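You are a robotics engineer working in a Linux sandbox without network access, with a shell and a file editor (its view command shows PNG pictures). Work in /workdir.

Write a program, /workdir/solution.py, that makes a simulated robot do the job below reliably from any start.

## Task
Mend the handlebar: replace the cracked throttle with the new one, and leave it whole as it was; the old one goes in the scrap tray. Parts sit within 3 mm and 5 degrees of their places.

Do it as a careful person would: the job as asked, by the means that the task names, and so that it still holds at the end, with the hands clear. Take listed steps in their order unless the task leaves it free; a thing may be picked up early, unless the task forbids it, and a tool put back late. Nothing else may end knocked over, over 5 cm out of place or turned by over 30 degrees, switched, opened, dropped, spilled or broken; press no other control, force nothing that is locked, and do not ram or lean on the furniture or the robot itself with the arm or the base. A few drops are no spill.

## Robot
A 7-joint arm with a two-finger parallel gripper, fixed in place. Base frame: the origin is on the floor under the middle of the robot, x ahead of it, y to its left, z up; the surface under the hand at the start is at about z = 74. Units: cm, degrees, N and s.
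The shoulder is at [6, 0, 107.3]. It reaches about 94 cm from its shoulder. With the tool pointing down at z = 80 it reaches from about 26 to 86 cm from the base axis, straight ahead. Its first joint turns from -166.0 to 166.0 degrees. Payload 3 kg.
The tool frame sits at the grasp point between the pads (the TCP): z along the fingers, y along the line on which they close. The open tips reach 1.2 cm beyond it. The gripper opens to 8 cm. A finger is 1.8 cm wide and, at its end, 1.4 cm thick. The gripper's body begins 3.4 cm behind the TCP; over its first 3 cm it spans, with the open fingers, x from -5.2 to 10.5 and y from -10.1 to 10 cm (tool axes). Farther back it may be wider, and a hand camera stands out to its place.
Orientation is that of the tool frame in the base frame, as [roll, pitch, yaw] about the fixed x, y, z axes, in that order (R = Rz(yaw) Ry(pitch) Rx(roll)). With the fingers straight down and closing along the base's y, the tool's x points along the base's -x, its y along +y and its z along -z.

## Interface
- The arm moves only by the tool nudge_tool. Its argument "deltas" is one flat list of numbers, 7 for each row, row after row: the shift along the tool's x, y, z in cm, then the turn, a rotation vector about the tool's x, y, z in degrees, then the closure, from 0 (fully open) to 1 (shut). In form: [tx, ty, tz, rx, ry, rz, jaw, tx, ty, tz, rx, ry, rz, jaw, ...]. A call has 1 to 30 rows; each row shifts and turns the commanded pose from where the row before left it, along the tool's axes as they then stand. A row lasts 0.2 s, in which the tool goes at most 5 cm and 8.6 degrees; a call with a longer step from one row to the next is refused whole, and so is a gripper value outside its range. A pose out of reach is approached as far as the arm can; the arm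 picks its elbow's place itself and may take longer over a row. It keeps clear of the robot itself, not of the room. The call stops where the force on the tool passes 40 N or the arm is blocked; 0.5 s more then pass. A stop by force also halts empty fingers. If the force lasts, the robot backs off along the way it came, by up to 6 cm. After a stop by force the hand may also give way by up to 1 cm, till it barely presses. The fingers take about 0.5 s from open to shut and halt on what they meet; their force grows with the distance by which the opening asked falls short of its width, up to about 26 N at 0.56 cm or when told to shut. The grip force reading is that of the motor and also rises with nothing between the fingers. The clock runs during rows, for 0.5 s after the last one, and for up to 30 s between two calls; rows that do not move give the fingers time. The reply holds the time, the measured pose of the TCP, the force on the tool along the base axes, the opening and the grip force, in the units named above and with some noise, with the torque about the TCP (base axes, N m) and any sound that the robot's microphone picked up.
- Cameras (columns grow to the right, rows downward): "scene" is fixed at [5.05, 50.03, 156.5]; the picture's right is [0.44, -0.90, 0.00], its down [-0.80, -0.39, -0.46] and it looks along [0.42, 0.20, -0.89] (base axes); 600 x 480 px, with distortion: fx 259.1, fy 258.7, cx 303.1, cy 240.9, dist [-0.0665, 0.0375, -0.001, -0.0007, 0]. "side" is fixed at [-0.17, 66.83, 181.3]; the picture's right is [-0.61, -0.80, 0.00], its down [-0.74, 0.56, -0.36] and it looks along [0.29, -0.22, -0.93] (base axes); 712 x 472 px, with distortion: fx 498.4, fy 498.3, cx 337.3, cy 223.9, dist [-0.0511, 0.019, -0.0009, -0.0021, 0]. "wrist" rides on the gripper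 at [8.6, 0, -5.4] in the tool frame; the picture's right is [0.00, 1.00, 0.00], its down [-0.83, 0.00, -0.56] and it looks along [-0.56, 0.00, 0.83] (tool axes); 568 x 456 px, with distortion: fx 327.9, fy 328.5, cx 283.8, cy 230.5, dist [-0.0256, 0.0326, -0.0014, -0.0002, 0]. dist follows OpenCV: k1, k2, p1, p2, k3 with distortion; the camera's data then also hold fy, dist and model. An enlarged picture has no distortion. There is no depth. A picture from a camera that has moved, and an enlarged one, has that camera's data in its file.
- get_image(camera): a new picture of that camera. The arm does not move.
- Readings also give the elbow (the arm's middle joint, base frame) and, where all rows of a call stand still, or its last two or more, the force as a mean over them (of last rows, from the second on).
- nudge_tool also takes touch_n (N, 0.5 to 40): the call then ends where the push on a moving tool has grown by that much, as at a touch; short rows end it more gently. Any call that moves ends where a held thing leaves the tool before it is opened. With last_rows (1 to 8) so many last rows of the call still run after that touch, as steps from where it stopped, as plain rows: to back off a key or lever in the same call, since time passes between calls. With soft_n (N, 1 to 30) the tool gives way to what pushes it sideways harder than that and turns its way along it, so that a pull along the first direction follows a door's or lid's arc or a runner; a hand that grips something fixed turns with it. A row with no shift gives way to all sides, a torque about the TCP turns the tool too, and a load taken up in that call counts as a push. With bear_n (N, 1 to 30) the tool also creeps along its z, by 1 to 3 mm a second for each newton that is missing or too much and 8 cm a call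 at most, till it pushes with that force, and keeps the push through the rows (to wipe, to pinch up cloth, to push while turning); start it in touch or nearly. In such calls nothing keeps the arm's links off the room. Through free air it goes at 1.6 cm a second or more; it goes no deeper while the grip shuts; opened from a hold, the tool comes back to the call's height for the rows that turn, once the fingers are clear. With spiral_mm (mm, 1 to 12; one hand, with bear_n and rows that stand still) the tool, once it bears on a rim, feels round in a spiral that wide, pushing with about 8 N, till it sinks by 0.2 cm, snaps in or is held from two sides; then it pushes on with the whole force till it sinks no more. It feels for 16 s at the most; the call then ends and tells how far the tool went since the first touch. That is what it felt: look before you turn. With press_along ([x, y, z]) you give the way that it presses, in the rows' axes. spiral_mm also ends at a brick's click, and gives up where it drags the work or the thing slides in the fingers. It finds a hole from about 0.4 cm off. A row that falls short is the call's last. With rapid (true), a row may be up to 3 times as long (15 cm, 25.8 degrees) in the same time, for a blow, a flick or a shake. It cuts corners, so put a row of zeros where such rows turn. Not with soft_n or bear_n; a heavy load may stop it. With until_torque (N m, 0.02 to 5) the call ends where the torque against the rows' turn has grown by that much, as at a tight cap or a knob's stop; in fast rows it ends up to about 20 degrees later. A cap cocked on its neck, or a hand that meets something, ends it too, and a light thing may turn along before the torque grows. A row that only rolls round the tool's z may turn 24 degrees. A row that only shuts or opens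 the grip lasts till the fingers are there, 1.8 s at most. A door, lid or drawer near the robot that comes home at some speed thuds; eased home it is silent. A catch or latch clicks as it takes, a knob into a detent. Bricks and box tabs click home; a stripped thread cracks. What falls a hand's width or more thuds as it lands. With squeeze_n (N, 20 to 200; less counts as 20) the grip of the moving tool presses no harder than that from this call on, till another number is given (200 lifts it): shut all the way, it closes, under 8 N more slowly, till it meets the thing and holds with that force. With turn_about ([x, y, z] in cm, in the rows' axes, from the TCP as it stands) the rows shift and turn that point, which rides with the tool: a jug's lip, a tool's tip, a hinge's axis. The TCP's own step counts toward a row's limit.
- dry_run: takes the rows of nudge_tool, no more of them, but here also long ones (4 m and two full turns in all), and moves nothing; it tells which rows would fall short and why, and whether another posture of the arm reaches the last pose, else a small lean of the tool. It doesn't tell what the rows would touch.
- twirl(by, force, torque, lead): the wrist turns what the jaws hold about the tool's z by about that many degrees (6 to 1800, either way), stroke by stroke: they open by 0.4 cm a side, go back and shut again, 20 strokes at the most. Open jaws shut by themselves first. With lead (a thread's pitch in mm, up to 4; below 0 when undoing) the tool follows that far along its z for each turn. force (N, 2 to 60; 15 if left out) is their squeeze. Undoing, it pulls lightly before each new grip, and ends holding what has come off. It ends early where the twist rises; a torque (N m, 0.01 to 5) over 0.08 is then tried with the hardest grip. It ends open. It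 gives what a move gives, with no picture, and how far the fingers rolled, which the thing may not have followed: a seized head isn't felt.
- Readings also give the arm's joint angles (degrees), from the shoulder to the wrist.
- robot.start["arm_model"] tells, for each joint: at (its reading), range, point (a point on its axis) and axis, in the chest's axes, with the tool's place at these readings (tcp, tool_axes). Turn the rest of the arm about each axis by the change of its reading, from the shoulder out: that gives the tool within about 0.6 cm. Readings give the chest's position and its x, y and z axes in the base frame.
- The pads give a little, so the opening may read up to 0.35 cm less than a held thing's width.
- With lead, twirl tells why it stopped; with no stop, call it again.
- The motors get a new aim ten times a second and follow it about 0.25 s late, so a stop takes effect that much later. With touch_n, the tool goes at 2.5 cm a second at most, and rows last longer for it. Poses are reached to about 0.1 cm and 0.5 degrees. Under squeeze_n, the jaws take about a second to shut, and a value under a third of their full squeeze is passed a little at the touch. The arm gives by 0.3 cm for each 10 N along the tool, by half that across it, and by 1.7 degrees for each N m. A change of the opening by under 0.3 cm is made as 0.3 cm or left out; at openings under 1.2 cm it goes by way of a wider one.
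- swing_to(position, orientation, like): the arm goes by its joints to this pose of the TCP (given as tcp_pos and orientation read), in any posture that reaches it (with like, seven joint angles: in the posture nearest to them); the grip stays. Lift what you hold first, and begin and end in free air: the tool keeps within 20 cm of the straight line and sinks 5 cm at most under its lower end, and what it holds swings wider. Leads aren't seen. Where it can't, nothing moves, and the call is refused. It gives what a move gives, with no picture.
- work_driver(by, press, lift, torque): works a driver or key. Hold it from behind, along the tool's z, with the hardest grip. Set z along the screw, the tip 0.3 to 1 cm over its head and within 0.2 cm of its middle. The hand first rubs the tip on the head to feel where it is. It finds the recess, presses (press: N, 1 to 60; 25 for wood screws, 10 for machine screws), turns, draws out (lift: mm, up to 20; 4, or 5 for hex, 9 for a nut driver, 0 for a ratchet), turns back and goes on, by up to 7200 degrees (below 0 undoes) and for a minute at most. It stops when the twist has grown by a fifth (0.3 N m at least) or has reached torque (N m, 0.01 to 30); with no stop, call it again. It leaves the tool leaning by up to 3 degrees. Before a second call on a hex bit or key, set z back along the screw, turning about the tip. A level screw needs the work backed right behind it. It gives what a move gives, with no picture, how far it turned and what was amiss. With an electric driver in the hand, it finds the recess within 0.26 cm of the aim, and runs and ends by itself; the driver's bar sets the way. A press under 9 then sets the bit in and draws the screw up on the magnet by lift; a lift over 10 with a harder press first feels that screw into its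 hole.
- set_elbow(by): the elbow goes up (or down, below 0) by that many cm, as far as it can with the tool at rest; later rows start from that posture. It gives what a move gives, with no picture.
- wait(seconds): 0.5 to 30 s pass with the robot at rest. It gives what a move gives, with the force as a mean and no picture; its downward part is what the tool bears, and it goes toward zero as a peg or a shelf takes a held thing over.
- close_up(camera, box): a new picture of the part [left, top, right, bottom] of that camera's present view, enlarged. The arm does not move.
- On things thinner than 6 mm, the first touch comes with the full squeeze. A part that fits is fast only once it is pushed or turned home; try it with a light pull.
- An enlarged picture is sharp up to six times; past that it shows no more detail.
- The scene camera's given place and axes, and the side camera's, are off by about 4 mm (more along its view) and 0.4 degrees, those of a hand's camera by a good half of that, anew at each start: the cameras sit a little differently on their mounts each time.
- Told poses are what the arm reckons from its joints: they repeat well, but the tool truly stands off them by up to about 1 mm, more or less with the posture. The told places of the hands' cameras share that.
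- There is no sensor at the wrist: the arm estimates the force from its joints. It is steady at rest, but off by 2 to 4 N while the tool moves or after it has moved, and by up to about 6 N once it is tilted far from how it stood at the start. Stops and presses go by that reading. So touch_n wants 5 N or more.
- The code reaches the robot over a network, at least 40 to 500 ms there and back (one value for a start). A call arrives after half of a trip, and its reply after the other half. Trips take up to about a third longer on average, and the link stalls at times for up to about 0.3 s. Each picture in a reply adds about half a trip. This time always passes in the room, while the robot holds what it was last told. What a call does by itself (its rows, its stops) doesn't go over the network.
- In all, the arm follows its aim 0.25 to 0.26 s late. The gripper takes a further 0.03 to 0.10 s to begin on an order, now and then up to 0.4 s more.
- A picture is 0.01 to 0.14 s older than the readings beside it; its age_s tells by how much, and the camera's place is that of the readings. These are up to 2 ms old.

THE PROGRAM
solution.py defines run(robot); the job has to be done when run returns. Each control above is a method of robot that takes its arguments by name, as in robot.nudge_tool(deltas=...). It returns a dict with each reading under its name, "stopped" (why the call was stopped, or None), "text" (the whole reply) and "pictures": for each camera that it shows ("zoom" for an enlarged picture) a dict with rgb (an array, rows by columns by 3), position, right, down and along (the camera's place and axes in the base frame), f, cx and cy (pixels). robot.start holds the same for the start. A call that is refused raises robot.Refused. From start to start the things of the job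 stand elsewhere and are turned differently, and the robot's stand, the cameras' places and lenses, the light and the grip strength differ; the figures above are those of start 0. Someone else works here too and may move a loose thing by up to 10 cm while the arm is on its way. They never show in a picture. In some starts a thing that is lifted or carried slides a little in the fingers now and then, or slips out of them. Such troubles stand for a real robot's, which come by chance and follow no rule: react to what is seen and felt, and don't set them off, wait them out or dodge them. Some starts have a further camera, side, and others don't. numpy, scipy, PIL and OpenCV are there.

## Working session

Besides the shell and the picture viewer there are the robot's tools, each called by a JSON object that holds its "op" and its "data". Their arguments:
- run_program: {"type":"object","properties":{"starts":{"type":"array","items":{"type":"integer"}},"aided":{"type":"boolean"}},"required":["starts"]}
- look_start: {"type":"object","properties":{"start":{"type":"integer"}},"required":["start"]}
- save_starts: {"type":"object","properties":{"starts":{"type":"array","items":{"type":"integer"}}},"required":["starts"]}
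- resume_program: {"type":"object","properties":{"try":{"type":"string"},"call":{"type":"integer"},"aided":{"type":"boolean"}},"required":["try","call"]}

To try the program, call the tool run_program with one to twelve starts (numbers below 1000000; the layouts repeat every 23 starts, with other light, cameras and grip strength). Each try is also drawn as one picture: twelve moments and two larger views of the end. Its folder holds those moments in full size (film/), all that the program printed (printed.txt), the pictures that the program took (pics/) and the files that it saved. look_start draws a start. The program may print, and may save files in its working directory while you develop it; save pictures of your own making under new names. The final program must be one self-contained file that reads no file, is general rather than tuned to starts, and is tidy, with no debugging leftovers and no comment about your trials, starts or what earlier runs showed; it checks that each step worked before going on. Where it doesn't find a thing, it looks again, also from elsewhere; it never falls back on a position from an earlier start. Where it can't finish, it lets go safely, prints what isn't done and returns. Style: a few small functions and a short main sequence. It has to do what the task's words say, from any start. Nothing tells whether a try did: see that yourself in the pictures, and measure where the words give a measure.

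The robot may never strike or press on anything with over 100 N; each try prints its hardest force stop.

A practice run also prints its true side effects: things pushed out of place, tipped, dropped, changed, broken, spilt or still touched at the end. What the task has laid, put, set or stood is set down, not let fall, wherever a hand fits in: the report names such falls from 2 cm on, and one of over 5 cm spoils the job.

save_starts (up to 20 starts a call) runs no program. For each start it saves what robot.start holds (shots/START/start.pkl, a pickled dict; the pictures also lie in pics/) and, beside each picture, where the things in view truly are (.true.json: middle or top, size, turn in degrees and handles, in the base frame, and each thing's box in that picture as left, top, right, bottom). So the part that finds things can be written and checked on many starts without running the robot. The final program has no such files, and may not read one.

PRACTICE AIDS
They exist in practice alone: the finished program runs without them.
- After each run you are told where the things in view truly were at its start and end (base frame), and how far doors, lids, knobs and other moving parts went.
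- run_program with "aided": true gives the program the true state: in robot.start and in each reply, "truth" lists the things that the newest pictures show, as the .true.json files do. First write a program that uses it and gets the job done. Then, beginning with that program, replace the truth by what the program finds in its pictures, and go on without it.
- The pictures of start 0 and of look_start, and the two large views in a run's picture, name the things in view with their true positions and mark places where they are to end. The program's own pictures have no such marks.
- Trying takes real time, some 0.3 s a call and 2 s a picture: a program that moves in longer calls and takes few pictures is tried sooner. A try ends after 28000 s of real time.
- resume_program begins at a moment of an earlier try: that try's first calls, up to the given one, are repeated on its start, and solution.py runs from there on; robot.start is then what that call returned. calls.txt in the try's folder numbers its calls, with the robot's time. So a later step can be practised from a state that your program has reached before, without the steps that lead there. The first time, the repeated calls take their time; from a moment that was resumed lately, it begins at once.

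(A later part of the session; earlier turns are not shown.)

{"op": "run_program", "data": {"starts": [87,88,89,90,91,92,93,94,95,96,97,98]}}

```text
start 87: the program ran to its end; ended at 418 s after 172 calls; force stops 0; side effects: none; picture: runs/048_start87/film.png
truly, at the start (base frame, cm): new throttle middle [39.1, 31.4, 77.3], turned -57.0 degrees; spacer collar middle [46.5, 40.6, 84.5], turned 45.0 degrees; half grip middle [49.3, 37.8, 84.5], turned 135.0 degrees; bar end cap middle [51.8, 35.3, 84.5], turned 135.0 degrees; cracked throttle middle [43.7, 43.4, 84.5], turned -45.0 degrees; scrap tray top [19.2, 46.0, 74.4], turned -45.0 degrees; scrap tray middle [19.2, 46.0, 75.5], turned -45.0 degrees; parts rest middle [45.3, 22.0, 75.0], turned -57.0 degrees
truly, at the end (base frame, cm): new throttle middle [43.7, 43.4, 84.5], turned -135.0 degrees; spacer collar middle [46.5, 40.7, 84.5], turned 45.0 degrees; half grip middle [49.3, 37.8, 84.5], turned -135.0 degrees; bar end cap middle [51.8, 35.3, 84.5], turned -136.0 degrees; cracked throttle middle [18.9, 45.5, 76.5], turned 45.0 degrees; scrap tray top [19.2, 46.0, 74.4], turned -45.0 degrees; scrap tray middle [19.2, 46.0, 75.5], turned -45.0 degrees; parts rest middle [45.5, 22.1, 75.0], turned -57.0 degrees

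start 88: the program ran to its end; ended at 489 s after 213 calls; force stops 0; side effects: none; picture: runs/048_start88/film.png
truly, at the start (base frame, cm): new throttle middle [56.8, -6.7, 77.3], turned -94.0 degrees; spacer collar middle [71.6, -9.1, 84.5], turned 0.0 degrees; half grip middle [71.6, -13.2, 84.5], turned 90.0 degrees; bar end cap middle [71.6, -16.7, 84.5], turned 90.0 degrees; cracked throttle middle [71.6, -5.2, 84.5], turned -90.0 degrees; scrap tray top [56.1, 14.0, 74.4], turned -90.0 degrees; scrap tray middle [56.1, 14.0, 75.5], turned -90.0 degrees
truly, at the end (base frame, cm): new throttle middle [71.6, -5.2, 84.5], turned 0.0 degrees; spacer collar middle [71.6, -9.1, 84.5], turned 0.0 degrees; half grip middle [71.6, -13.1, 84.5], turned 180.0 degrees; bar end cap middle [71.6, -16.7, 84.5], turned 180.0 degrees; cracked throttle middle [55.8, 13.6, 76.5], turned 78.0 degrees; scrap tray top [56.1, 14.0, 74.4], turned -90.0 degrees; scrap tray middle [56.1, 14.0, 75.5], turned -90.0 degrees; parts rest middle [56.2, -17.9, 75.0], turned -94.0 degrees
Going over it again: stopped in row 5: the held thing left the tool; the commanded pose is now the measured one
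Going over it again: stopped in row 15: the held thing left the tool; the commanded pose is now the measured one

start 89: the program ran to its end; ended at 493 s after 216 calls; force stops 0; side effects: none; picture: runs/048_start89/film.png
truly, at the start (base frame, cm): new throttle middle [57.2, 34.4, 77.3], turned -42.0 degrees; spacer collar middle [64.2, 44.2, 84.5], turned 45.0 degrees; half grip middle [67.0, 41.3, 84.5], turned 135.0 degrees; bar end cap middle [69.5, 38.8, 84.5], turned 135.0 degrees; cracked throttle middle [61.4, 46.9, 84.5], turned -45.0 degrees; scrap tray top [36.8, 49.6, 74.4], turned -45.0 degrees
truly, at the end (base frame, cm): new throttle middle [61.4, 46.9, 84.5], turned -135.0 degrees; spacer collar middle [64.1, 44.2, 84.5], turned -135.0 degrees; half grip middle [67.0, 41.3, 84.5], turned 45.0 degrees; bar end cap middle [69.5, 38.8, 84.5], turned 45.0 degrees; cracked throttle middle [36.6, 49.1, 76.5], turned 70.0 degrees; scrap tray top [36.8, 49.6, 74.4], turned -45.0 degrees; scrap tray middle [36.8, 49.6, 75.5], turned -45.0 degrees; parts rest middle [65.5, 26.7, 75.0], turned -43.0 degrees
Going over it again: stopped in row 8: the held thing left the tool; the commanded pose is now the measured one
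Going over it again: stopped in row 12: the held thing left the tool; the commanded pose is now the measured one

start 90: the program ran to its end; ended at 389 s after 176 calls; force stops 0; side effects: none; picture: runs/048_start90/film.png
truly, at the start (base frame, cm): new throttle middle [40.9, 31.2, 77.3], turned -35.0 degrees; spacer collar middle [57.1, 44.2, 84.5], turned 45.0 degrees; half grip middle [59.9, 41.3, 84.5], turned 135.0 degrees; bar end cap middle [62.5, 38.8, 84.5], turned 135.0 degrees; cracked throttle middle [54.3, 46.9, 84.5], turned -45.0 degrees; scrap tray top [29.8, 49.6, 74.4], turned -45.0 degrees
truly, at the end (base frame, cm): new throttle middle [54.3, 46.9, 84.5], turned -135.0 degrees; spacer collar middle [57.1, 44.2, 84.5], turned -135.0 degrees; half grip middle [59.9, 41.3, 84.5], turned -135.0 degrees; bar end cap middle [62.5, 38.8, 84.5], turned -135.0 degrees; cracked throttle middle [29.8, 49.2, 76.5], turned 74.0 degrees; scrap tray top [29.8, 49.6, 74.4], turned -45.0 degrees; scrap tray middle [29.8, 49.6, 75.5], turned -45.0 degrees; parts rest middle [50.3, 24.8, 75.0], turned -35.0 degrees

start 91: the program ran to its end; ended at 519 s after 207 calls; force stops 0; side effects: none; picture: runs/048_start91/film.png
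truly, at the start (base frame, cm): new throttle middle [69.0, -9.0, 77.3], turned -105.0 degrees; spacer collar middle [76.6, -9.1, 84.5], turned 0.0 degrees; half grip middle [76.6, -13.1, 84.5], turned 90.0 degrees; bar end cap middle [76.6, -16.7, 84.5], turned 90.0 degrees; cracked throttle middle [76.6, -5.2, 84.5], turned -90.0 degrees; scrap tray top [61.1, 14.0, 74.4], turned -90.0 degrees
truly, at the end (base frame, cm): new throttle middle [76.6, -5.2, 84.5], turned 180.0 degrees; spacer collar middle [76.6, -9.1, 84.5], turned 0.0 degrees; half grip middle [76.6, -13.1, 84.5], turned 0.0 degrees; bar end cap middle [76.6, -16.7, 84.5], turned 180.0 degrees; cracked throttle middle [60.8, 13.9, 76.5], turned 13.0 degrees; scrap tray top [61.1, 14.0, 74.4], turned -90.0 degrees; scrap tray middle [61.1, 14.0, 75.5], turned -90.0 degrees; parts rest middle [66.0, -19.9, 75.0], turned -105.0 degrees
Going over it again: stopped in row 5: the held thing left the tool; the commanded pose is now the measured one

start 92: the program ran to its end; ended at 428 s after 183 calls; force stops 0; side effects: none; picture: runs/048_start92/film.png
truly, at the start (base frame, cm): new throttle middle [37.6, 42.0, 77.3], turned -29.0 degrees; spacer collar middle [46.5, 47.7, 84.5], turned 45.0 degrees; half grip middle [49.3, 44.9, 84.5], turned 135.0 degrees; bar end cap middle [51.8, 42.3, 84.5], turned 135.0 degrees; cracked throttle middle [43.7, 50.5, 84.5], turned -45.0 degrees; scrap tray top [19.2, 53.1, 74.4], turned -45.0 degrees; parts rest middle [47.5, 36.4, 75.0], turned -29.0 degrees; leaflet middle [67.6, 55.9, 87.3], turned -38.0 degrees; scrap tray middle [19.2, 53.1, 75.5], turned -45.0 degrees
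truly, at the end (base frame, cm): new throttle middle [43.7, 50.5, 84.5], turned -135.0 degrees; spacer collar middle [46.5, 47.7, 84.5], turned -135.0 degrees; half grip middle [49.3, 44.9, 84.5], turned -135.0 degrees; bar end cap middle [51.8, 42.3, 84.5], turned -135.0 degrees; cracked throttle middle [19.2, 52.4, 76.5], turned 80.0 degrees; scrap tray top [19.2, 53.1, 74.4], turned -45.0 degrees; scrap tray middle [19.2, 53.1, 75.5], turned -45.0 degrees; parts rest middle [47.5, 36.3, 75.0], turned -30.0 degrees

start 93: the program ran to its end; ended at 368 s after 172 calls; force stops 0; side effects: none; picture: runs/048_start93/film.png
truly, at the start (base frame, cm): new throttle middle [48.9, -31.3, 77.3], turned -128.0 degrees; spacer collar middle [51.2, -50.0, 84.5], turned -45.0 degrees; half grip middle [48.4, -52.9, 84.5], turned 45.0 degrees; bar end cap middle [45.9, -55.4, 84.5], turned 45.0 degrees; cracked throttle middle [54.0, -47.2, 84.5], turned -135.0 degrees; scrap tray top [59.7, -48.8, 74.4], turned -72.0 degrees; parts rest middle [41.9, -40.1, 75.0], turned -128.0 degrees
truly, at the end (base frame, cm): new throttle middle [54.0, -47.2, 84.5], turned 135.0 degrees; spacer collar middle [51.3, -50.0, 84.5], turned 135.0 degrees; half grip middle [48.4, -52.8, 84.5], turned -45.0 degrees; bar end cap middle [45.9, -55.4, 84.5], turned 135.0 degrees; cracked throttle middle [60.5, -51.6, 76.5], turned 87.0 degrees; scrap tray top [59.7, -48.8, 74.4], turned -72.0 degrees; scrap tray middle [59.7, -48.8, 75.5], turned -72.0 degrees; parts rest middle [41.8, -40.1, 75.0], turned -128.0 degrees; leaflet middle [71.1, -71.4, 87.3], turned -136.0 degrees

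start 94: the program ran to its end; ended at 390 s after 171 calls; force stops 0; side effects: none; picture: runs/048_start94/film.png
truly, at the start (base frame, cm): new throttle middle [45.9, 16.9, 77.3], turned -65.0 degrees; spacer collar middle [53.6, 26.5, 84.5], turned 45.0 degrees; half grip middle [56.4, 23.6, 84.5], turned 135.0 degrees; bar end cap middle [58.9, 21.1, 84.5], turned 135.0 degrees; cracked throttle middle [50.8, 29.3, 84.5], turned -45.0 degrees; scrap tray top [52.7, 32.7, 74.4], turned 101.0 degrees; parts rest middle [50.6, 6.7, 75.0], turned -65.0 degrees
truly, at the end (base frame, cm): new throttle middle [50.8, 29.3, 84.5], turned 45.0 degrees; spacer collar middle [53.5, 26.5, 84.5], turned -135.0 degrees; half grip middle [56.4, 23.7, 84.5], turned -135.0 degrees; bar end cap middle [58.9, 21.1, 84.5], turned -135.0 degrees; cracked throttle middle [53.0, 32.7, 76.5], turned -176.0 degrees; scrap tray top [52.7, 32.7, 74.4], turned 101.0 degrees; scrap tray middle [52.7, 32.7, 75.5], turned 101.0 degrees; parts rest middle [50.4, 6.6, 75.0], turned -66.0 degrees; leaflet middle [77.7, 46.0, 87.3], turned -45.0 degrees

start 95: the program ran to its end; ended at 412 s after 188 calls; force stops 0; side effects: none; picture: runs/048_start95/film.png
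truly, at the start (base frame, cm): new throttle middle [59.1, 37.4, 77.3], turned -37.0 degrees; spacer collar middle [64.2, 44.2, 84.5], turned 45.0 degrees; half grip middle [67.0, 41.3, 84.5], turned 135.0 degrees; bar end cap middle [69.5, 38.8, 84.5], turned 135.0 degrees; cracked throttle middle [61.4, 46.9, 84.5], turned -45.0 degrees; scrap tray top [36.8, 49.6, 74.4], turned -45.0 degrees; parts rest middle [68.1, 30.5, 75.0], turned -37.0 degrees
truly, at the end (base frame, cm): new throttle middle [61.4, 47.0, 84.5], turned -135.0 degrees; spacer collar middle [64.1, 44.2, 84.5], turned -135.0 degrees; half grip middle [67.0, 41.3, 84.5], turned -135.0 degrees; bar end cap middle [69.5, 38.8, 84.5], turned 45.0 degrees; cracked throttle middle [37.1, 48.8, 76.5], turned 169.0 degrees; scrap tray top [36.8, 49.6, 74.4], turned -45.0 degrees; scrap tray middle [36.8, 49.6, 75.5], turned -45.0 degrees; parts rest middle [68.3, 30.5, 75.0], turned -37.0 degrees

start 96: the program ran to its end; ended at 466 s after 185 calls; force stops 0; side effects: none; picture: runs/048_start96/film.png
truly, at the start (base frame, cm): new throttle middle [51.5, -41.4, 77.3], turned -122.0 degrees; spacer collar middle [54.8, -53.6, 84.5], turned -45.0 degrees; half grip middle [51.9, -56.4, 84.5], turned 45.0 degrees; bar end cap middle [49.4, -58.9, 84.5], turned 45.0 degrees; cracked throttle middle [57.5, -50.8, 84.5], turned -135.0 degrees; scrap tray top [60.2, -26.2, 74.4], turned -135.0 degrees; parts rest middle [45.5, -50.9, 75.0], turned -122.0 degrees
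truly, at the end (base frame, cm): new throttle middle [57.6, -50.8, 84.5], turned 135.0 degrees; spacer collar middle [54.8, -53.5, 84.5], turned 135.0 degrees; half grip middle [52.0, -56.4, 84.5], turned 135.0 degrees; bar end cap middle [49.4, -58.9, 84.5], turned -45.0 degrees; cracked throttle middle [60.0, -26.5, 76.5], turned 156.0 degrees; scrap tray top [60.2, -26.2, 74.4], turned -135.0 degrees; scrap tray middle [60.2, -26.2, 75.5], turned -135.0 degrees; parts rest middle [45.5, -50.9, 75.0], turned -122.0 degrees

start 97: the program ran to its end; ended at 394 s after 172 calls; force stops 0; side effects: none; picture: runs/048_start97/film.png
truly, at the start (base frame, cm): new throttle middle [54.9, 15.0, 77.3], turned -99.0 degrees; spacer collar middle [71.6, 5.9, 84.5], turned 0.0 degrees; half grip middle [71.6, 1.9, 84.5], turned 90.0 degrees; bar end cap middle [71.6, -1.7, 84.5], turned 90.0 degrees; cracked throttle middle [71.6, 9.8, 84.5], turned -90.0 degrees; scrap tray top [69.6, 14.9, 74.4], turned -116.0 degrees; parts rest middle [53.1, 3.8, 75.0], turned -99.0 degrees
truly, at the end (base frame, cm): new throttle middle [71.6, 9.8, 84.5], turned 0.0 degrees; spacer collar middle [71.6, 5.9, 84.5], turned 0.0 degrees; half grip middle [71.6, 1.9, 84.5], turned 0.0 degrees; bar end cap middle [71.6, -1.7, 84.5], turned 0.0 degrees; cracked throttle middle [70.3, 12.6, 76.5], turned -115.0 degrees; scrap tray top [69.6, 14.9, 74.4], turned -116.0 degrees; scrap tray middle [69.6, 14.9, 75.5], turned -116.0 degrees; parts rest middle [53.5, 3.8, 75.0], turned -99.0 degrees; leaflet middle [99.1, 13.0, 87.3], turned -91.0 degrees

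start 98: the program ran to its end; ended at 432 s after 181 calls; force stops 0; side effects: none; picture: runs/048_start98/film.png
truly, at the start (base frame, cm): new throttle middle [36.7, 46.2, 77.3], turned -29.0 degrees; spacer collar middle [46.5, 47.7, 84.5], turned 45.0 degrees; half grip middle [49.3, 44.9, 84.5], turned 135.0 degrees; bar end cap middle [51.8, 42.3, 84.5], turned 135.0 degrees; cracked throttle middle [43.7, 50.5, 84.5], turned -45.0 degrees; scrap tray top [19.2, 53.1, 74.4], turned -45.0 degrees; scrap tray middle [19.2, 53.1, 75.5], turned -45.0 degrees
truly, at the end (base frame, cm): new throttle middle [43.7, 50.5, 84.5], turned -135.0 degrees; spacer collar middle [46.5, 47.7, 84.5], turned -135.0 degrees; half grip middle [49.3, 44.9, 84.5], turned -135.0 degrees; bar end cap middle [51.8, 42.3, 84.5], turned 45.0 degrees; cracked throttle middle [19.5, 53.0, 76.5], turned -170.0 degrees; scrap tray top [19.2, 53.1, 74.4], turned -45.0 degrees; scrap tray middle [19.2, 53.1, 75.5], turned -45.0 degrees; parts rest middle [46.6, 40.8, 75.0], turned -29.0 degrees
```

{"op": "run_program", "data": {"starts": [99,100,101,102,103,104,105,106,107,108,109,110]}}

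```text
start 99: the program ran to its end; ended at 466 s after 209 calls; force stops 0; side effects: none; picture: runs/049_start99/film.png
truly, at the start (base frame, cm): new throttle middle [46.9, 44.9, 77.3], turned -46.0 degrees; spacer collar middle [57.1, 44.2, 84.5], turned 45.0 degrees; half grip middle [59.9, 41.3, 84.5], turned 135.0 degrees; bar end cap middle [62.5, 38.8, 84.5], turned 135.0 degrees; cracked throttle middle [54.3, 46.9, 84.5], turned -45.0 degrees; scrap tray top [29.8, 49.6, 74.4], turned -45.0 degrees; scrap tray middle [29.8, 49.6, 75.5], turned -45.0 degrees
truly, at the end (base frame, cm): new throttle middle [54.3, 46.9, 84.5], turned 44.0 degrees; spacer collar middle [57.1, 44.2, 84.5], turned -135.0 degrees; half grip middle [59.9, 41.4, 84.5], turned 45.0 degrees; bar end cap middle [62.5, 38.8, 84.5], turned -135.0 degrees; cracked throttle middle [29.2, 49.3, 76.5], turned 20.0 degrees; scrap tray top [29.8, 49.6, 74.4], turned -45.0 degrees; scrap tray middle [29.8, 49.6, 75.5], turned -45.0 degrees; parts rest middle [54.7, 36.8, 75.0], turned -46.0 degrees
Going over it again: stopped in row 11: the held thing left the tool; the commanded pose is now the measured one

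start 100: the program ran to its end; ended at 452 s after 188 calls; force stops 0; side effects: none; picture: runs/049_start100/film.png
truly, at the start (base frame, cm): new throttle middle [37.9, 35.7, 77.3], turned -40.0 degrees; spacer collar middle [57.1, 44.2, 84.5], turned 45.0 degrees; half grip middle [59.9, 41.3, 84.5], turned 135.0 degrees; bar end cap middle [62.5, 38.8, 84.5], turned 135.0 degrees; cracked throttle middle [54.3, 46.9, 84.5], turned -45.0 degrees; scrap tray top [47.9, 49.6, 74.4], turned -48.0 degrees; scrap tray middle [47.9, 49.6, 75.5], turned -48.0 degrees; parts rest middle [46.6, 28.5, 75.0], turned -40.0 degrees
truly, at the end (base frame, cm): new throttle middle [54.3, 47.0, 84.5], turned -135.0 degrees; spacer collar middle [57.1, 44.2, 84.5], turned -135.0 degrees; half grip middle [59.9, 41.4, 84.5], turned -135.0 degrees; bar end cap middle [62.5, 38.8, 84.5], turned 45.0 degrees; cracked throttle middle [51.5, 48.5, 76.5], turned 153.0 degrees; scrap tray top [47.9, 49.6, 74.4], turned -48.0 degrees; scrap tray middle [47.9, 49.6, 75.5], turned -48.0 degrees; parts rest middle [46.5, 28.3, 75.0], turned -40.0 degrees; leaflet middle [79.8, 60.5, 87.3], turned -48.0 degrees
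Going over it again: the cracked throttle is not where it was

start 101: the program ran to its end; ended at 384 s after 174 calls; force stops 0; side effects: none; picture: runs/049_start101/film.png
truly, at the start (base frame, cm): new throttle middle [37.3, 17.5, 77.3], turned -41.0 degrees; spacer collar middle [53.6, 26.5, 84.5], turned 45.0 degrees; half grip middle [56.4, 23.6, 84.5], turned 135.0 degrees; bar end cap middle [58.9, 21.1, 84.5], turned 135.0 degrees; cracked throttle middle [50.8, 29.3, 84.5], turned -45.0 degrees; scrap tray top [53.6, 31.8, 74.4], turned 155.0 degrees; parts rest middle [45.9, 10.1, 75.0], turned -41.0 degrees
truly, at the end (base frame, cm): new throttle middle [50.8, 29.3, 84.5], turned -135.0 degrees; spacer collar middle [53.5, 26.5, 84.5], turned 45.0 degrees; half grip middle [56.4, 23.7, 84.5], turned -135.0 degrees; bar end cap middle [58.9, 21.1, 84.5], turned -135.0 degrees; cracked throttle middle [53.6, 31.7, 76.5], turned 164.0 degrees; scrap tray top [53.6, 31.8, 74.4], turned 155.0 degrees; scrap tray middle [53.6, 31.8, 75.5], turned 155.0 degrees; parts rest middle [45.9, 10.1, 75.0], turned -41.0 degrees; leaflet middle [73.5, 45.5, 87.3], turned -47.0 degrees

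start 102: the program ran to its end; ended at 387 s after 187 calls; force stops 0; side effects: none; picture: runs/049_start102/film.png
truly, at the start (base frame, cm): new throttle middle [49.8, 39.7, 77.3], turned -28.0 degrees; spacer collar middle [60.6, 40.6, 84.5], turned 45.0 degrees; half grip middle [63.5, 37.8, 84.5], turned 135.0 degrees; bar end cap middle [66.0, 35.3, 84.5], turned 135.0 degrees; cracked throttle middle [57.9, 43.4, 84.5], turned -45.0 degrees; scrap tray top [33.3, 46.0, 74.4], turned -45.0 degrees; scrap tray middle [33.3, 46.0, 75.5], turned -45.0 degrees
truly, at the end (base frame, cm): new throttle middle [57.8, 43.4, 84.5], turned -135.0 degrees; spacer collar middle [60.6, 40.7, 84.5], turned -135.0 degrees; half grip middle [63.5, 37.8, 84.5], turned 45.0 degrees; bar end cap middle [66.0, 35.3, 84.5], turned -135.0 degrees; cracked throttle middle [33.9, 45.7, 76.5], turned 165.0 degrees; scrap tray top [33.3, 46.0, 74.4], turned -45.0 degrees; scrap tray middle [33.3, 46.0, 75.5], turned -45.0 degrees; parts rest middle [59.8, 34.4, 75.0], turned -28.0 degrees

start 103: the program ran to its end; ended at 417 s after 185 calls; force stops 0; side effects: none; picture: runs/049_start103/film.png
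truly, at the start (base frame, cm): new throttle middle [49.3, 40.4, 77.3], turned -47.0 degrees; spacer collar middle [60.6, 40.6, 84.5], turned 45.0 degrees; half grip middle [63.5, 37.8, 84.5], turned 135.0 degrees; bar end cap middle [66.0, 35.3, 84.5], turned 135.0 degrees; cracked throttle middle [57.9, 43.4, 84.5], turned -45.0 degrees; scrap tray top [33.3, 46.0, 74.4], turned -45.0 degrees; scrap tray middle [33.3, 46.0, 75.5], turned -45.0 degrees; parts rest middle [57.0, 32.1, 75.0], turned -47.0 degrees
truly, at the end (base frame, cm): new throttle middle [57.8, 43.4, 84.5], turned -135.0 degrees; spacer collar middle [60.6, 40.7, 84.5], turned 45.0 degrees; half grip middle [63.5, 37.8, 84.5], turned 45.0 degrees; bar end cap middle [66.0, 35.3, 84.5], turned 45.0 degrees; cracked throttle middle [32.8, 45.5, 76.5], turned 26.0 degrees; scrap tray top [33.3, 46.0, 74.4], turned -45.0 degrees; scrap tray middle [33.3, 46.0, 75.5], turned -45.0 degrees; parts rest middle [57.0, 32.1, 75.0], turned -47.0 degrees

start 104: the program ran to its end; ended at 376 s after 167 calls; force stops 0; side effects: none; picture: runs/049_start104/film.png
truly, at the start (base frame, cm): new throttle middle [34.6, 36.3, 77.3], turned -35.0 degrees; spacer collar middle [46.5, 40.6, 84.5], turned 45.0 degrees; half grip middle [49.3, 37.8, 84.5], turned 135.0 degrees; bar end cap middle [51.8, 35.3, 84.5], turned 135.0 degrees; cracked throttle middle [43.7, 43.4, 84.5], turned -45.0 degrees; scrap tray top [19.2, 46.0, 74.4], turned -45.0 degrees; parts rest middle [43.9, 29.8, 75.0], turned -35.0 degrees; scrap tray middle [19.2, 46.0, 75.5], turned -45.0 degrees; leaflet middle [70.8, 47.4, 87.3], turned -33.0 degrees
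truly, at the end (base frame, cm): new throttle middle [43.7, 43.4, 84.5], turned -135.0 degrees; spacer collar middle [46.5, 40.7, 84.5], turned 45.0 degrees; half grip middle [49.3, 37.8, 84.5], turned 45.0 degrees; bar end cap middle [51.8, 35.3, 84.5], turned 45.0 degrees; cracked throttle middle [18.9, 45.3, 76.5], turned 45.0 degrees; scrap tray top [19.2, 46.0, 74.4], turned -45.0 degrees; scrap tray middle [19.2, 46.0, 75.5], turned -45.0 degrees; parts rest middle [44.3, 30.3, 75.0], turned -34.0 degrees

start 105: the program ran to its end; ended at 413 s after 178 calls; force stops 0; side effects: none; picture: runs/049_start105/film.png
truly, at the start (base frame, cm): new throttle middle [38.5, 41.3, 77.3], turned -25.0 degrees; spacer collar middle [50.0, 44.2, 84.5], turned 45.0 degrees; half grip middle [52.9, 41.3, 84.5], turned 135.0 degrees; bar end cap middle [55.4, 38.8, 84.5], turned 135.0 degrees; cracked throttle middle [47.2, 46.9, 84.5], turned -45.0 degrees; scrap tray top [22.7, 49.6, 74.4], turned -45.0 degrees; parts rest middle [48.8, 36.6, 75.0], turned -25.0 degrees; scrap tray middle [22.7, 49.6, 75.5], turned -45.0 degrees
truly, at the end (base frame, cm): new throttle middle [47.2, 47.0, 84.5], turned -135.0 degrees; spacer collar middle [50.0, 44.2, 84.5], turned 45.0 degrees; half grip middle [52.8, 41.3, 84.5], turned 45.0 degrees; bar end cap middle [55.4, 38.8, 84.5], turned 45.0 degrees; cracked throttle middle [22.7, 49.1, 76.5], turned 65.0 degrees; scrap tray top [22.7, 49.6, 74.4], turned -45.0 degrees; scrap tray middle [22.7, 49.6, 75.5], turned -45.0 degrees; parts rest middle [48.9, 36.6, 75.0], turned -25.0 degrees

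start 106: the program ran to its end; ended at 461 s after 183 calls; force stops 0; side effects: none; picture: runs/049_start106/film.png
truly, at the start (base frame, cm): new throttle middle [18.1, 46.4, 77.3], turned -8.0 degrees; spacer collar middle [29.1, 56.6, 84.5], turned 90.0 degrees; half grip middle [33.2, 56.6, 84.5], turned -180.0 degrees; bar end cap middle [36.7, 56.6, 84.5], turned -180.0 degrees; cracked throttle middle [25.2, 56.6, 84.5], turned 0.0 degrees; scrap tray top [23.9, 60.2, 74.4], turned -25.0 degrees; parts rest middle [29.3, 44.9, 75.0], turned -8.0 degrees; scrap tray middle [23.9, 60.2, 75.5], turned -25.0 degrees
truly, at the end (base frame, cm): new throttle middle [25.2, 56.6, 84.5], turned 90.0 degrees; spacer collar middle [29.1, 56.6, 84.5], turned 90.0 degrees; half grip middle [33.1, 56.6, 84.5], turned -90.0 degrees; bar end cap middle [36.7, 56.6, 84.5], turned -90.0 degrees; cracked throttle middle [24.5, 61.6, 76.5], turned -39.0 degrees; scrap tray top [23.9, 60.2, 74.4], turned -25.0 degrees; scrap tray middle [23.9, 60.2, 75.5], turned -25.0 degrees; parts rest middle [29.3, 44.8, 75.0], turned -8.0 degrees; leaflet middle [24.6, 83.9, 87.3], turned 8.0 degrees

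start 107: the program ran to its end; ended at 389 s after 174 calls; force stops 0; side effects: none; picture: runs/049_start107/film.png
truly, at the start (base frame, cm): new throttle middle [35.5, 37.8, 77.3], turned -36.0 degrees; spacer collar middle [50.0, 44.2, 84.5], turned 45.0 degrees; half grip middle [52.9, 41.3, 84.5], turned 135.0 degrees; bar end cap middle [55.4, 38.8, 84.5], turned 135.0 degrees; cracked throttle middle [47.2, 46.9, 84.5], turned -45.0 degrees; scrap tray top [22.7, 49.6, 74.4], turned -45.0 degrees; scrap tray middle [22.7, 49.6, 75.5], turned -45.0 degrees
truly, at the end (base frame, cm): new throttle middle [47.2, 47.0, 84.5], turned -134.0 degrees; spacer collar middle [50.0, 44.2, 84.5], turned 45.0 degrees; half grip middle [52.8, 41.3, 84.5], turned -136.0 degrees; bar end cap middle [55.4, 38.8, 84.5], turned 45.0 degrees; cracked throttle middle [22.4, 49.0, 76.5], turned 55.0 degrees; scrap tray top [22.7, 49.6, 74.4], turned -45.0 degrees; scrap tray middle [22.7, 49.6, 75.5], turned -45.0 degrees; parts rest middle [44.7, 31.2, 75.0], turned -36.0 degrees

start 108: the program ran to its end; ended at 437 s after 183 calls; force stops 0; side effects: none; picture: runs/049_start108/film.png
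truly, at the start (base frame, cm): new throttle middle [62.4, 8.2, 77.3], turned -81.0 degrees; spacer collar middle [66.6, 5.9, 84.5], turned 0.0 degrees; half grip middle [66.6, 1.8, 84.5], turned 90.0 degrees; bar end cap middle [66.6, -1.7, 84.5], turned 90.0 degrees; cracked throttle middle [66.6, 9.8, 84.5], turned -90.0 degrees; scrap tray top [51.1, 29.0, 74.4], turned -90.0 degrees; parts rest middle [64.3, -3.0, 75.0], turned -81.0 degrees
truly, at the end (base frame, cm): new throttle middle [66.6, 9.8, 84.5], turned 180.0 degrees; spacer collar middle [66.6, 5.9, 84.5], turned -180.0 degrees; half grip middle [66.6, 1.9, 84.5], turned 180.0 degrees; bar end cap middle [66.6, -1.7, 84.5], turned 180.0 degrees; cracked throttle middle [50.7, 28.6, 76.5], turned 36.0 degrees; scrap tray top [51.1, 29.0, 74.4], turned -90.0 degrees; scrap tray middle [51.1, 29.0, 75.5], turned -90.0 degrees; parts rest middle [64.2, -3.0, 75.0], turned -81.0 degrees

start 109: the program ran to its end; ended at 410 s after 180 calls; force stops 0; side effects: none; picture: runs/049_start109/film.png
truly, at the start (base frame, cm): new throttle middle [51.2, 30.9, 77.3], turned -51.0 degrees; spacer collar middle [64.2, 44.2, 84.5], turned 45.0 degrees; half grip middle [67.0, 41.3, 84.5], turned 135.0 degrees; bar end cap middle [69.5, 38.8, 84.5], turned 135.0 degrees; cracked throttle middle [61.4, 46.9, 84.5], turned -45.0 degrees; scrap tray top [36.8, 49.6, 74.4], turned -45.0 degrees; scrap tray middle [36.8, 49.6, 75.5], turned -45.0 degrees
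truly, at the end (base frame, cm): new throttle middle [61.4, 47.0, 84.5], turned 45.0 degrees; spacer collar middle [64.1, 44.2, 84.5], turned 45.0 degrees; half grip middle [67.0, 41.4, 84.5], turned 45.0 degrees; bar end cap middle [69.5, 38.8, 84.5], turned 45.0 degrees; cracked throttle middle [36.8, 49.1, 76.5], turned 127.0 degrees; scrap tray top [36.8, 49.6, 74.4], turned -45.0 degrees; scrap tray middle [36.8, 49.6, 75.5], turned -45.0 degrees; parts rest middle [58.4, 22.1, 75.0], turned -51.0 degrees

start 110: the program ran to its end; ended at 418 s after 177 calls; force stops 0; side effects: none; picture: runs/049_start110/film.png
truly, at the start (base frame, cm): new throttle middle [39.1, 31.4, 77.3], turned -57.0 degrees; spacer collar middle [46.5, 40.6, 84.5], turned 45.0 degrees; half grip middle [49.3, 37.8, 84.5], turned 135.0 degrees; bar end cap middle [51.8, 35.3, 84.5], turned 135.0 degrees; cracked throttle middle [43.7, 43.4, 84.5], turned -45.0 degrees; scrap tray top [19.2, 46.0, 74.4], turned -45.0 degrees; parts rest middle [45.3, 22.0, 75.0], turned -57.0 degrees
truly, at the end (base frame, cm): new throttle middle [43.7, 43.4, 84.5], turned -135.0 degrees; spacer collar middle [46.5, 40.7, 84.5], turned -137.0 degrees; half grip middle [49.3, 37.8, 84.5], turned 45.0 degrees; bar end cap middle [51.8, 35.3, 84.5], turned 45.0 degrees; cracked throttle middle [19.0, 45.4, 76.5], turned 74.0 degrees; scrap tray top [19.2, 46.0, 74.4], turned -45.0 degrees; scrap tray middle [19.2, 46.0, 75.5], turned -45.0 degrees; parts rest middle [45.4, 22.0, 75.0], turned -57.0 degrees
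```

{"op": "run_program", "data": {"starts": [1207,5531,18044,40219,77760,123457,250003,388812,512345,640098,777001,934567]}}

```text
start 1207: the program ran to its end; ended at 473 s after 195 calls; force stops 0; side effects: none; picture: runs/050_start1207/film.png
truly, at the start (base frame, cm): new throttle middle [49.3, 40.4, 77.3], turned -47.0 degrees; spacer collar middle [60.6, 40.6, 84.5], turned 45.0 degrees; half grip middle [63.5, 37.8, 84.5], turned 135.0 degrees; bar end cap middle [66.0, 35.3, 84.5], turned 135.0 degrees; cracked throttle middle [57.9, 43.4, 84.5], turned -45.0 degrees; scrap tray top [33.3, 46.0, 74.4], turned -45.0 degrees; scrap tray middle [33.3, 46.0, 75.5], turned -45.0 degrees
truly, at the end (base frame, cm): new throttle middle [57.8, 43.4, 84.5], turned -135.0 degrees; spacer collar middle [60.6, 40.7, 84.5], turned 45.0 degrees; half grip middle [63.4, 37.8, 84.5], turned 45.0 degrees; bar end cap middle [66.0, 35.3, 84.5], turned 45.0 degrees; cracked throttle middle [33.4, 45.6, 76.5], turned 89.0 degrees; scrap tray top [33.3, 46.0, 74.4], turned -45.0 degrees; scrap tray middle [33.3, 46.0, 75.5], turned -45.0 degrees; parts rest middle [57.1, 32.0, 75.0], turned -47.0 degrees
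Going over it again: stopped in row 22: the held thing left the tool; the commanded pose is now the measured one

start 5531: the program ran to its end; ended at 402 s after 190 calls; force stops 0; side effects: none; picture: runs/050_start5531/film.png
truly, at the start (base frame, cm): new throttle middle [49.3, 40.4, 77.3], turned -47.0 degrees; spacer collar middle [60.6, 40.6, 84.5], turned 45.0 degrees; half grip middle [63.5, 37.8, 84.5], turned 135.0 degrees; bar end cap middle [66.0, 35.3, 84.5], turned 135.0 degrees; cracked throttle middle [57.9, 43.4, 84.5], turned -45.0 degrees; scrap tray top [33.3, 46.0, 74.4], turned -45.0 degrees; parts rest middle [57.0, 32.1, 75.0], turned -47.0 degrees
truly, at the end (base frame, cm): new throttle middle [57.8, 43.4, 84.5], turned 45.0 degrees; spacer collar middle [60.6, 40.6, 84.5], turned -135.0 degrees; half grip middle [63.5, 37.8, 84.5], turned 45.0 degrees; bar end cap middle [66.0, 35.3, 84.5], turned 45.0 degrees; cracked throttle middle [33.3, 45.5, 76.5], turned 81.0 degrees; scrap tray top [33.3, 46.0, 74.4], turned -45.0 degrees; scrap tray middle [33.3, 46.0, 75.5], turned -45.0 degrees; parts rest middle [57.1, 32.2, 75.0], turned -47.0 degrees

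start 18044: the program ran to its end; ended at 430 s after 168 calls; force stops 0; side effects: none; picture: runs/050_start18044/film.png
truly, at the start (base frame, cm): new throttle middle [34.6, 36.3, 77.3], turned -35.0 degrees; spacer collar middle [46.5, 40.6, 84.5], turned 45.0 degrees; half grip middle [49.3, 37.8, 84.5], turned 135.0 degrees; bar end cap middle [51.8, 35.3, 84.5], turned 135.0 degrees; cracked throttle middle [43.7, 43.4, 84.5], turned -45.0 degrees; scrap tray top [19.2, 46.0, 74.4], turned -45.0 degrees; scrap tray middle [19.2, 46.0, 75.5], turned -45.0 degrees
truly, at the end (base frame, cm): new throttle middle [43.7, 43.4, 84.5], turned -135.0 degrees; spacer collar middle [46.5, 40.7, 84.5], turned -135.0 degrees; half grip middle [49.3, 37.8, 84.5], turned 45.0 degrees; bar end cap middle [51.8, 35.3, 84.5], turned 45.0 degrees; cracked throttle middle [19.7, 45.5, 76.5], turned 136.0 degrees; scrap tray top [19.2, 46.0, 74.4], turned -45.0 degrees; scrap tray middle [19.2, 46.0, 75.5], turned -45.0 degrees; parts rest middle [44.4, 30.6, 75.0], turned -35.0 degrees

start 40219: the program ran to its end; ended at 409 s after 171 calls; force stops 0; side effects: none; picture: runs/050_start40219/film.png
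truly, at the start (base frame, cm): new throttle middle [35.5, 37.8, 77.3], turned -36.0 degrees; spacer collar middle [50.0, 44.2, 84.5], turned 45.0 degrees; half grip middle [52.9, 41.3, 84.5], turned 135.0 degrees; bar end cap middle [55.4, 38.8, 84.5], turned 135.0 degrees; cracked throttle middle [47.2, 46.9, 84.5], turned -45.0 degrees; scrap tray top [22.7, 49.6, 74.4], turned -45.0 degrees; scrap tray middle [22.7, 49.6, 75.5], turned -45.0 degrees
truly, at the end (base frame, cm): new throttle middle [47.2, 46.9, 84.5], turned 43.0 degrees; spacer collar middle [50.0, 44.2, 84.5], turned -135.0 degrees; half grip middle [52.8, 41.4, 84.5], turned -135.0 degrees; bar end cap middle [55.4, 38.8, 84.5], turned 45.0 degrees; cracked throttle middle [22.4, 49.1, 76.5], turned 52.0 degrees; scrap tray top [22.7, 49.6, 74.4], turned -45.0 degrees; scrap tray middle [22.7, 49.6, 75.5], turned -45.0 degrees; parts rest middle [44.7, 31.2, 75.0], turned -36.0 degrees

start 77760: the program ran to its end; ended at 391 s after 176 calls; force stops 0; side effects: none; picture: runs/050_start77760/film.png
truly, at the start (base frame, cm): new throttle middle [57.2, 34.4, 77.3], turned -42.0 degrees; spacer collar middle [64.2, 44.2, 84.5], turned 45.0 degrees; half grip middle [67.0, 41.3, 84.5], turned 135.0 degrees; bar end cap middle [69.5, 38.8, 84.5], turned 135.0 degrees; cracked throttle middle [61.4, 46.9, 84.5], turned -45.0 degrees; scrap tray top [36.8, 49.6, 74.4], turned -45.0 degrees; parts rest middle [65.5, 26.8, 75.0], turned -42.0 degrees
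truly, at the end (base frame, cm): new throttle middle [61.4, 46.9, 84.5], turned -135.0 degrees; spacer collar middle [64.1, 44.2, 84.5], turned -135.0 degrees; half grip middle [67.0, 41.4, 84.5], turned 45.0 degrees; bar end cap middle [69.5, 38.8, 84.5], turned 45.0 degrees; cracked throttle middle [36.5, 49.2, 76.5], turned 78.0 degrees; scrap tray top [36.8, 49.6, 74.4], turned -45.0 degrees; scrap tray middle [36.8, 49.6, 75.5], turned -45.0 degrees; parts rest middle [65.7, 26.9, 75.0], turned -42.0 degrees

start 123457: the program ran to its end; ended at 438 s after 181 calls; force stops 0; side effects: none; picture: runs/050_start123457/film.png
truly, at the start (base frame, cm): new throttle middle [62.4, 8.2, 77.3], turned -81.0 degrees; spacer collar middle [66.6, 5.9, 84.5], turned 0.0 degrees; half grip middle [66.6, 1.8, 84.5], turned 90.0 degrees; bar end cap middle [66.6, -1.7, 84.5], turned 90.0 degrees; cracked throttle middle [66.6, 9.8, 84.5], turned -90.0 degrees; scrap tray top [51.1, 29.0, 74.4], turned -90.0 degrees; parts rest middle [64.3, -3.0, 75.0], turned -81.0 degrees
truly, at the end (base frame, cm): new throttle middle [66.6, 9.8, 84.5], turned 180.0 degrees; spacer collar middle [66.6, 5.9, 84.5], turned 0.0 degrees; half grip middle [66.6, 1.9, 84.5], turned 0.0 degrees; bar end cap middle [66.6, -1.7, 84.5], turned 0.0 degrees; cracked throttle middle [50.5, 29.3, 76.5], turned -59.0 degrees; scrap tray top [51.1, 29.0, 74.4], turned -90.0 degrees; scrap tray middle [51.1, 29.0, 75.5], turned -90.0 degrees; parts rest middle [64.5, -2.9, 75.0], turned -80.0 degrees

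start 250003: the program ran to its end; ended at 367 s after 181 calls; force stops 0; side effects: none; picture: runs/050_start250003/film.png
truly, at the start (base frame, cm): new throttle middle [62.4, 8.2, 77.3], turned -81.0 degrees; spacer collar middle [66.6, 5.9, 84.5], turned 0.0 degrees; half grip middle [66.6, 1.8, 84.5], turned 90.0 degrees; bar end cap middle [66.6, -1.7, 84.5], turned 90.0 degrees; cracked throttle middle [66.6, 9.8, 84.5], turned -90.0 degrees; scrap tray top [51.1, 29.0, 74.4], turned -90.0 degrees
truly, at the end (base frame, cm): new throttle middle [66.6, 9.8, 84.5], turned 180.0 degrees; spacer collar middle [66.6, 5.9, 84.5], turned 0.0 degrees; half grip middle [66.6, 1.9, 84.5], turned 0.0 degrees; bar end cap middle [66.6, -1.7, 84.5], turned 180.0 degrees; cracked throttle middle [50.9, 28.4, 76.5], turned 94.0 degrees; scrap tray top [51.1, 29.0, 74.4], turned -90.0 degrees; scrap tray middle [51.1, 29.0, 75.5], turned -90.0 degrees; parts rest middle [64.2, -3.0, 75.0], turned -81.0 degrees

start 388812: the program ran to its end; ended at 434 s after 179 calls; force stops 0; side effects: none; picture: runs/050_start388812/film.png
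truly, at the start (base frame, cm): new throttle middle [57.2, 34.4, 77.3], turned -42.0 degrees; spacer collar middle [64.2, 44.2, 84.5], turned 45.0 degrees; half grip middle [67.0, 41.3, 84.5], turned 135.0 degrees; bar end cap middle [69.5, 38.8, 84.5], turned 135.0 degrees; cracked throttle middle [61.4, 46.9, 84.5], turned -45.0 degrees; scrap tray top [36.8, 49.6, 74.4], turned -45.0 degrees; scrap tray middle [36.8, 49.6, 75.5], turned -45.0 degrees
truly, at the end (base frame, cm): new throttle middle [61.4, 46.9, 84.5], turned -135.0 degrees; spacer collar middle [64.1, 44.2, 84.5], turned -135.0 degrees; half grip middle [67.0, 41.4, 84.5], turned -135.0 degrees; bar end cap middle [69.5, 38.8, 84.5], turned 46.0 degrees; cracked throttle middle [36.3, 49.4, 76.5], turned 96.0 degrees; scrap tray top [36.8, 49.6, 74.4], turned -45.0 degrees; scrap tray middle [36.8, 49.6, 75.5], turned -45.0 degrees; parts rest middle [65.5, 26.7, 75.0], turned -42.0 degrees

start 512345: the program ran to its end; ended at 423 s after 177 calls; force stops 0; side effects: none; picture: runs/050_start512345/film.png
truly, at the start (base frame, cm): new throttle middle [57.2, 34.4, 77.3], turned -42.0 degrees; spacer collar middle [64.2, 44.2, 84.5], turned 45.0 degrees; half grip middle [67.0, 41.3, 84.5], turned 135.0 degrees; bar end cap middle [69.5, 38.8, 84.5], turned 135.0 degrees; cracked throttle middle [61.4, 46.9, 84.5], turned -45.0 degrees; scrap tray top [36.8, 49.6, 74.4], turned -45.0 degrees
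truly, at the end (base frame, cm): new throttle middle [61.4, 46.9, 84.5], turned -135.0 degrees; spacer collar middle [64.1, 44.2, 84.5], turned -135.0 degrees; half grip middle [67.0, 41.4, 84.5], turned 45.0 degrees; bar end cap middle [69.5, 38.8, 84.5], turned 45.0 degrees; cracked throttle middle [36.5, 49.7, 76.5], turned 34.0 degrees; scrap tray top [36.8, 49.6, 74.4], turned -45.0 degrees; scrap tray middle [36.8, 49.6, 75.5], turned -45.0 degrees; parts rest middle [65.5, 26.8, 75.0], turned -42.0 degrees

start 640098: the program ran to its end; ended at 552 s after 230 calls; force stops 0; side effects: none; picture: runs/050_start640098/film.png
truly, at the start (base frame, cm): new throttle middle [37.9, 35.7, 77.3], turned -40.0 degrees; spacer collar middle [57.1, 44.2, 84.5], turned 45.0 degrees; half grip middle [59.9, 41.3, 84.5], turned 135.0 degrees; bar end cap middle [62.5, 38.8, 84.5], turned 135.0 degrees; cracked throttle middle [54.3, 46.9, 84.5], turned -45.0 degrees; scrap tray top [47.9, 49.6, 74.4], turned -48.0 degrees
truly, at the end (base frame, cm): new throttle middle [54.3, 47.0, 84.5], turned -134.0 degrees; spacer collar middle [57.1, 44.2, 84.5], turned 44.0 degrees; half grip middle [59.9, 41.3, 84.5], turned -135.0 degrees; bar end cap middle [62.5, 38.8, 84.5], turned -135.0 degrees; cracked throttle middle [51.2, 48.9, 76.6], turned 141.0 degrees; scrap tray top [47.9, 49.6, 74.4], turned -48.0 degrees; scrap tray middle [47.9, 49.6, 75.5], turned -48.0 degrees; parts rest middle [46.5, 28.3, 75.0], turned -40.0 degrees; leaflet middle [79.8, 60.5, 87.3], turned -48.0 degrees
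Going over it again: stopped in row 30: the held thing left the tool; the commanded pose is now the measured one
Going over it again: the cracked throttle is not where it was
Going over it again: stopped in row 5: the held thing left the tool; the commanded pose is now the measured one
Going over it again: stopped in row 3: the held thing left the tool; the commanded pose is now the measured one

start 777001: the program ran to its end; ended at 367 s after 169 calls; force stops 0; side effects: none; picture: runs/050_start777001/film.png
truly, at the start (base frame, cm): new throttle middle [35.5, 37.8, 77.3], turned -36.0 degrees; spacer collar middle [50.0, 44.2, 84.5], turned 45.0 degrees; half grip middle [52.9, 41.3, 84.5], turned 135.0 degrees; bar end cap middle [55.4, 38.8, 84.5], turned 135.0 degrees; cracked throttle middle [47.2, 46.9, 84.5], turned -45.0 degrees; scrap tray top [22.7, 49.6, 74.4], turned -45.0 degrees; parts rest middle [44.7, 31.1, 75.0], turned -36.0 degrees
truly, at the end (base frame, cm): new throttle middle [47.2, 47.0, 84.5], turned -135.0 degrees; spacer collar middle [50.0, 44.2, 84.5], turned -135.0 degrees; half grip middle [52.8, 41.3, 84.5], turned 45.0 degrees; bar end cap middle [55.4, 38.8, 84.5], turned 45.0 degrees; cracked throttle middle [23.3, 49.6, 76.5], turned -149.0 degrees; scrap tray top [22.7, 49.6, 74.4], turned -45.0 degrees; scrap tray middle [22.7, 49.6, 75.5], turned -45.0 degrees; parts rest middle [44.6, 31.0, 75.0], turned -36.0 degrees

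start 934567: the program ran to its end; ended at 497 s after 208 calls; force stops 0; side effects: none; picture: runs/050_start934567/film.png
truly, at the start (base frame, cm): new throttle middle [37.9, 35.7, 77.3], turned -40.0 degrees; spacer collar middle [57.1, 44.2, 84.5], turned 45.0 degrees; half grip middle [59.9, 41.3, 84.5], turned 135.0 degrees; bar end cap middle [62.5, 38.8, 84.5], turned 135.0 degrees; cracked throttle middle [54.3, 46.9, 84.5], turned -45.0 degrees; scrap tray top [47.9, 49.6, 74.4], turned -48.0 degrees; parts rest middle [46.6, 28.5, 75.0], turned -40.0 degrees; scrap tray middle [47.9, 49.6, 75.5], turned -48.0 degrees
truly, at the end (base frame, cm): new throttle middle [54.3, 46.9, 84.5], turned 45.0 degrees; spacer collar middle [57.1, 44.2, 84.5], turned -135.0 degrees; half grip middle [59.9, 41.4, 84.5], turned 45.0 degrees; bar end cap middle [62.5, 38.8, 84.5], turned -135.0 degrees; cracked throttle middle [51.6, 48.4, 76.5], turned 147.0 degrees; scrap tray top [47.9, 49.6, 74.4], turned -48.0 degrees; scrap tray middle [47.9, 49.6, 75.5], turned -48.0 degrees; parts rest middle [46.6, 28.5, 75.0], turned -40.0 degrees; leaflet middle [79.8, 60.5, 87.3], turned -48.0 degrees
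Going over it again: the cracked throttle is not where it was
Going over it again: stopped in row 30: the held thing left the tool; the commanded pose is now the measured one
```

```bash
cd /workdir && cmp solution.py final_b.py && echo same && wc -l solution.py && python3 -c "import ast;ast.parse(open('solution.py').read());print('parses')" && grep -nE "open\(|truth|imwrite|np\.save|pickle|DEBUG" solution.py | head
```

```text
same
1292 solution.py
parses
```

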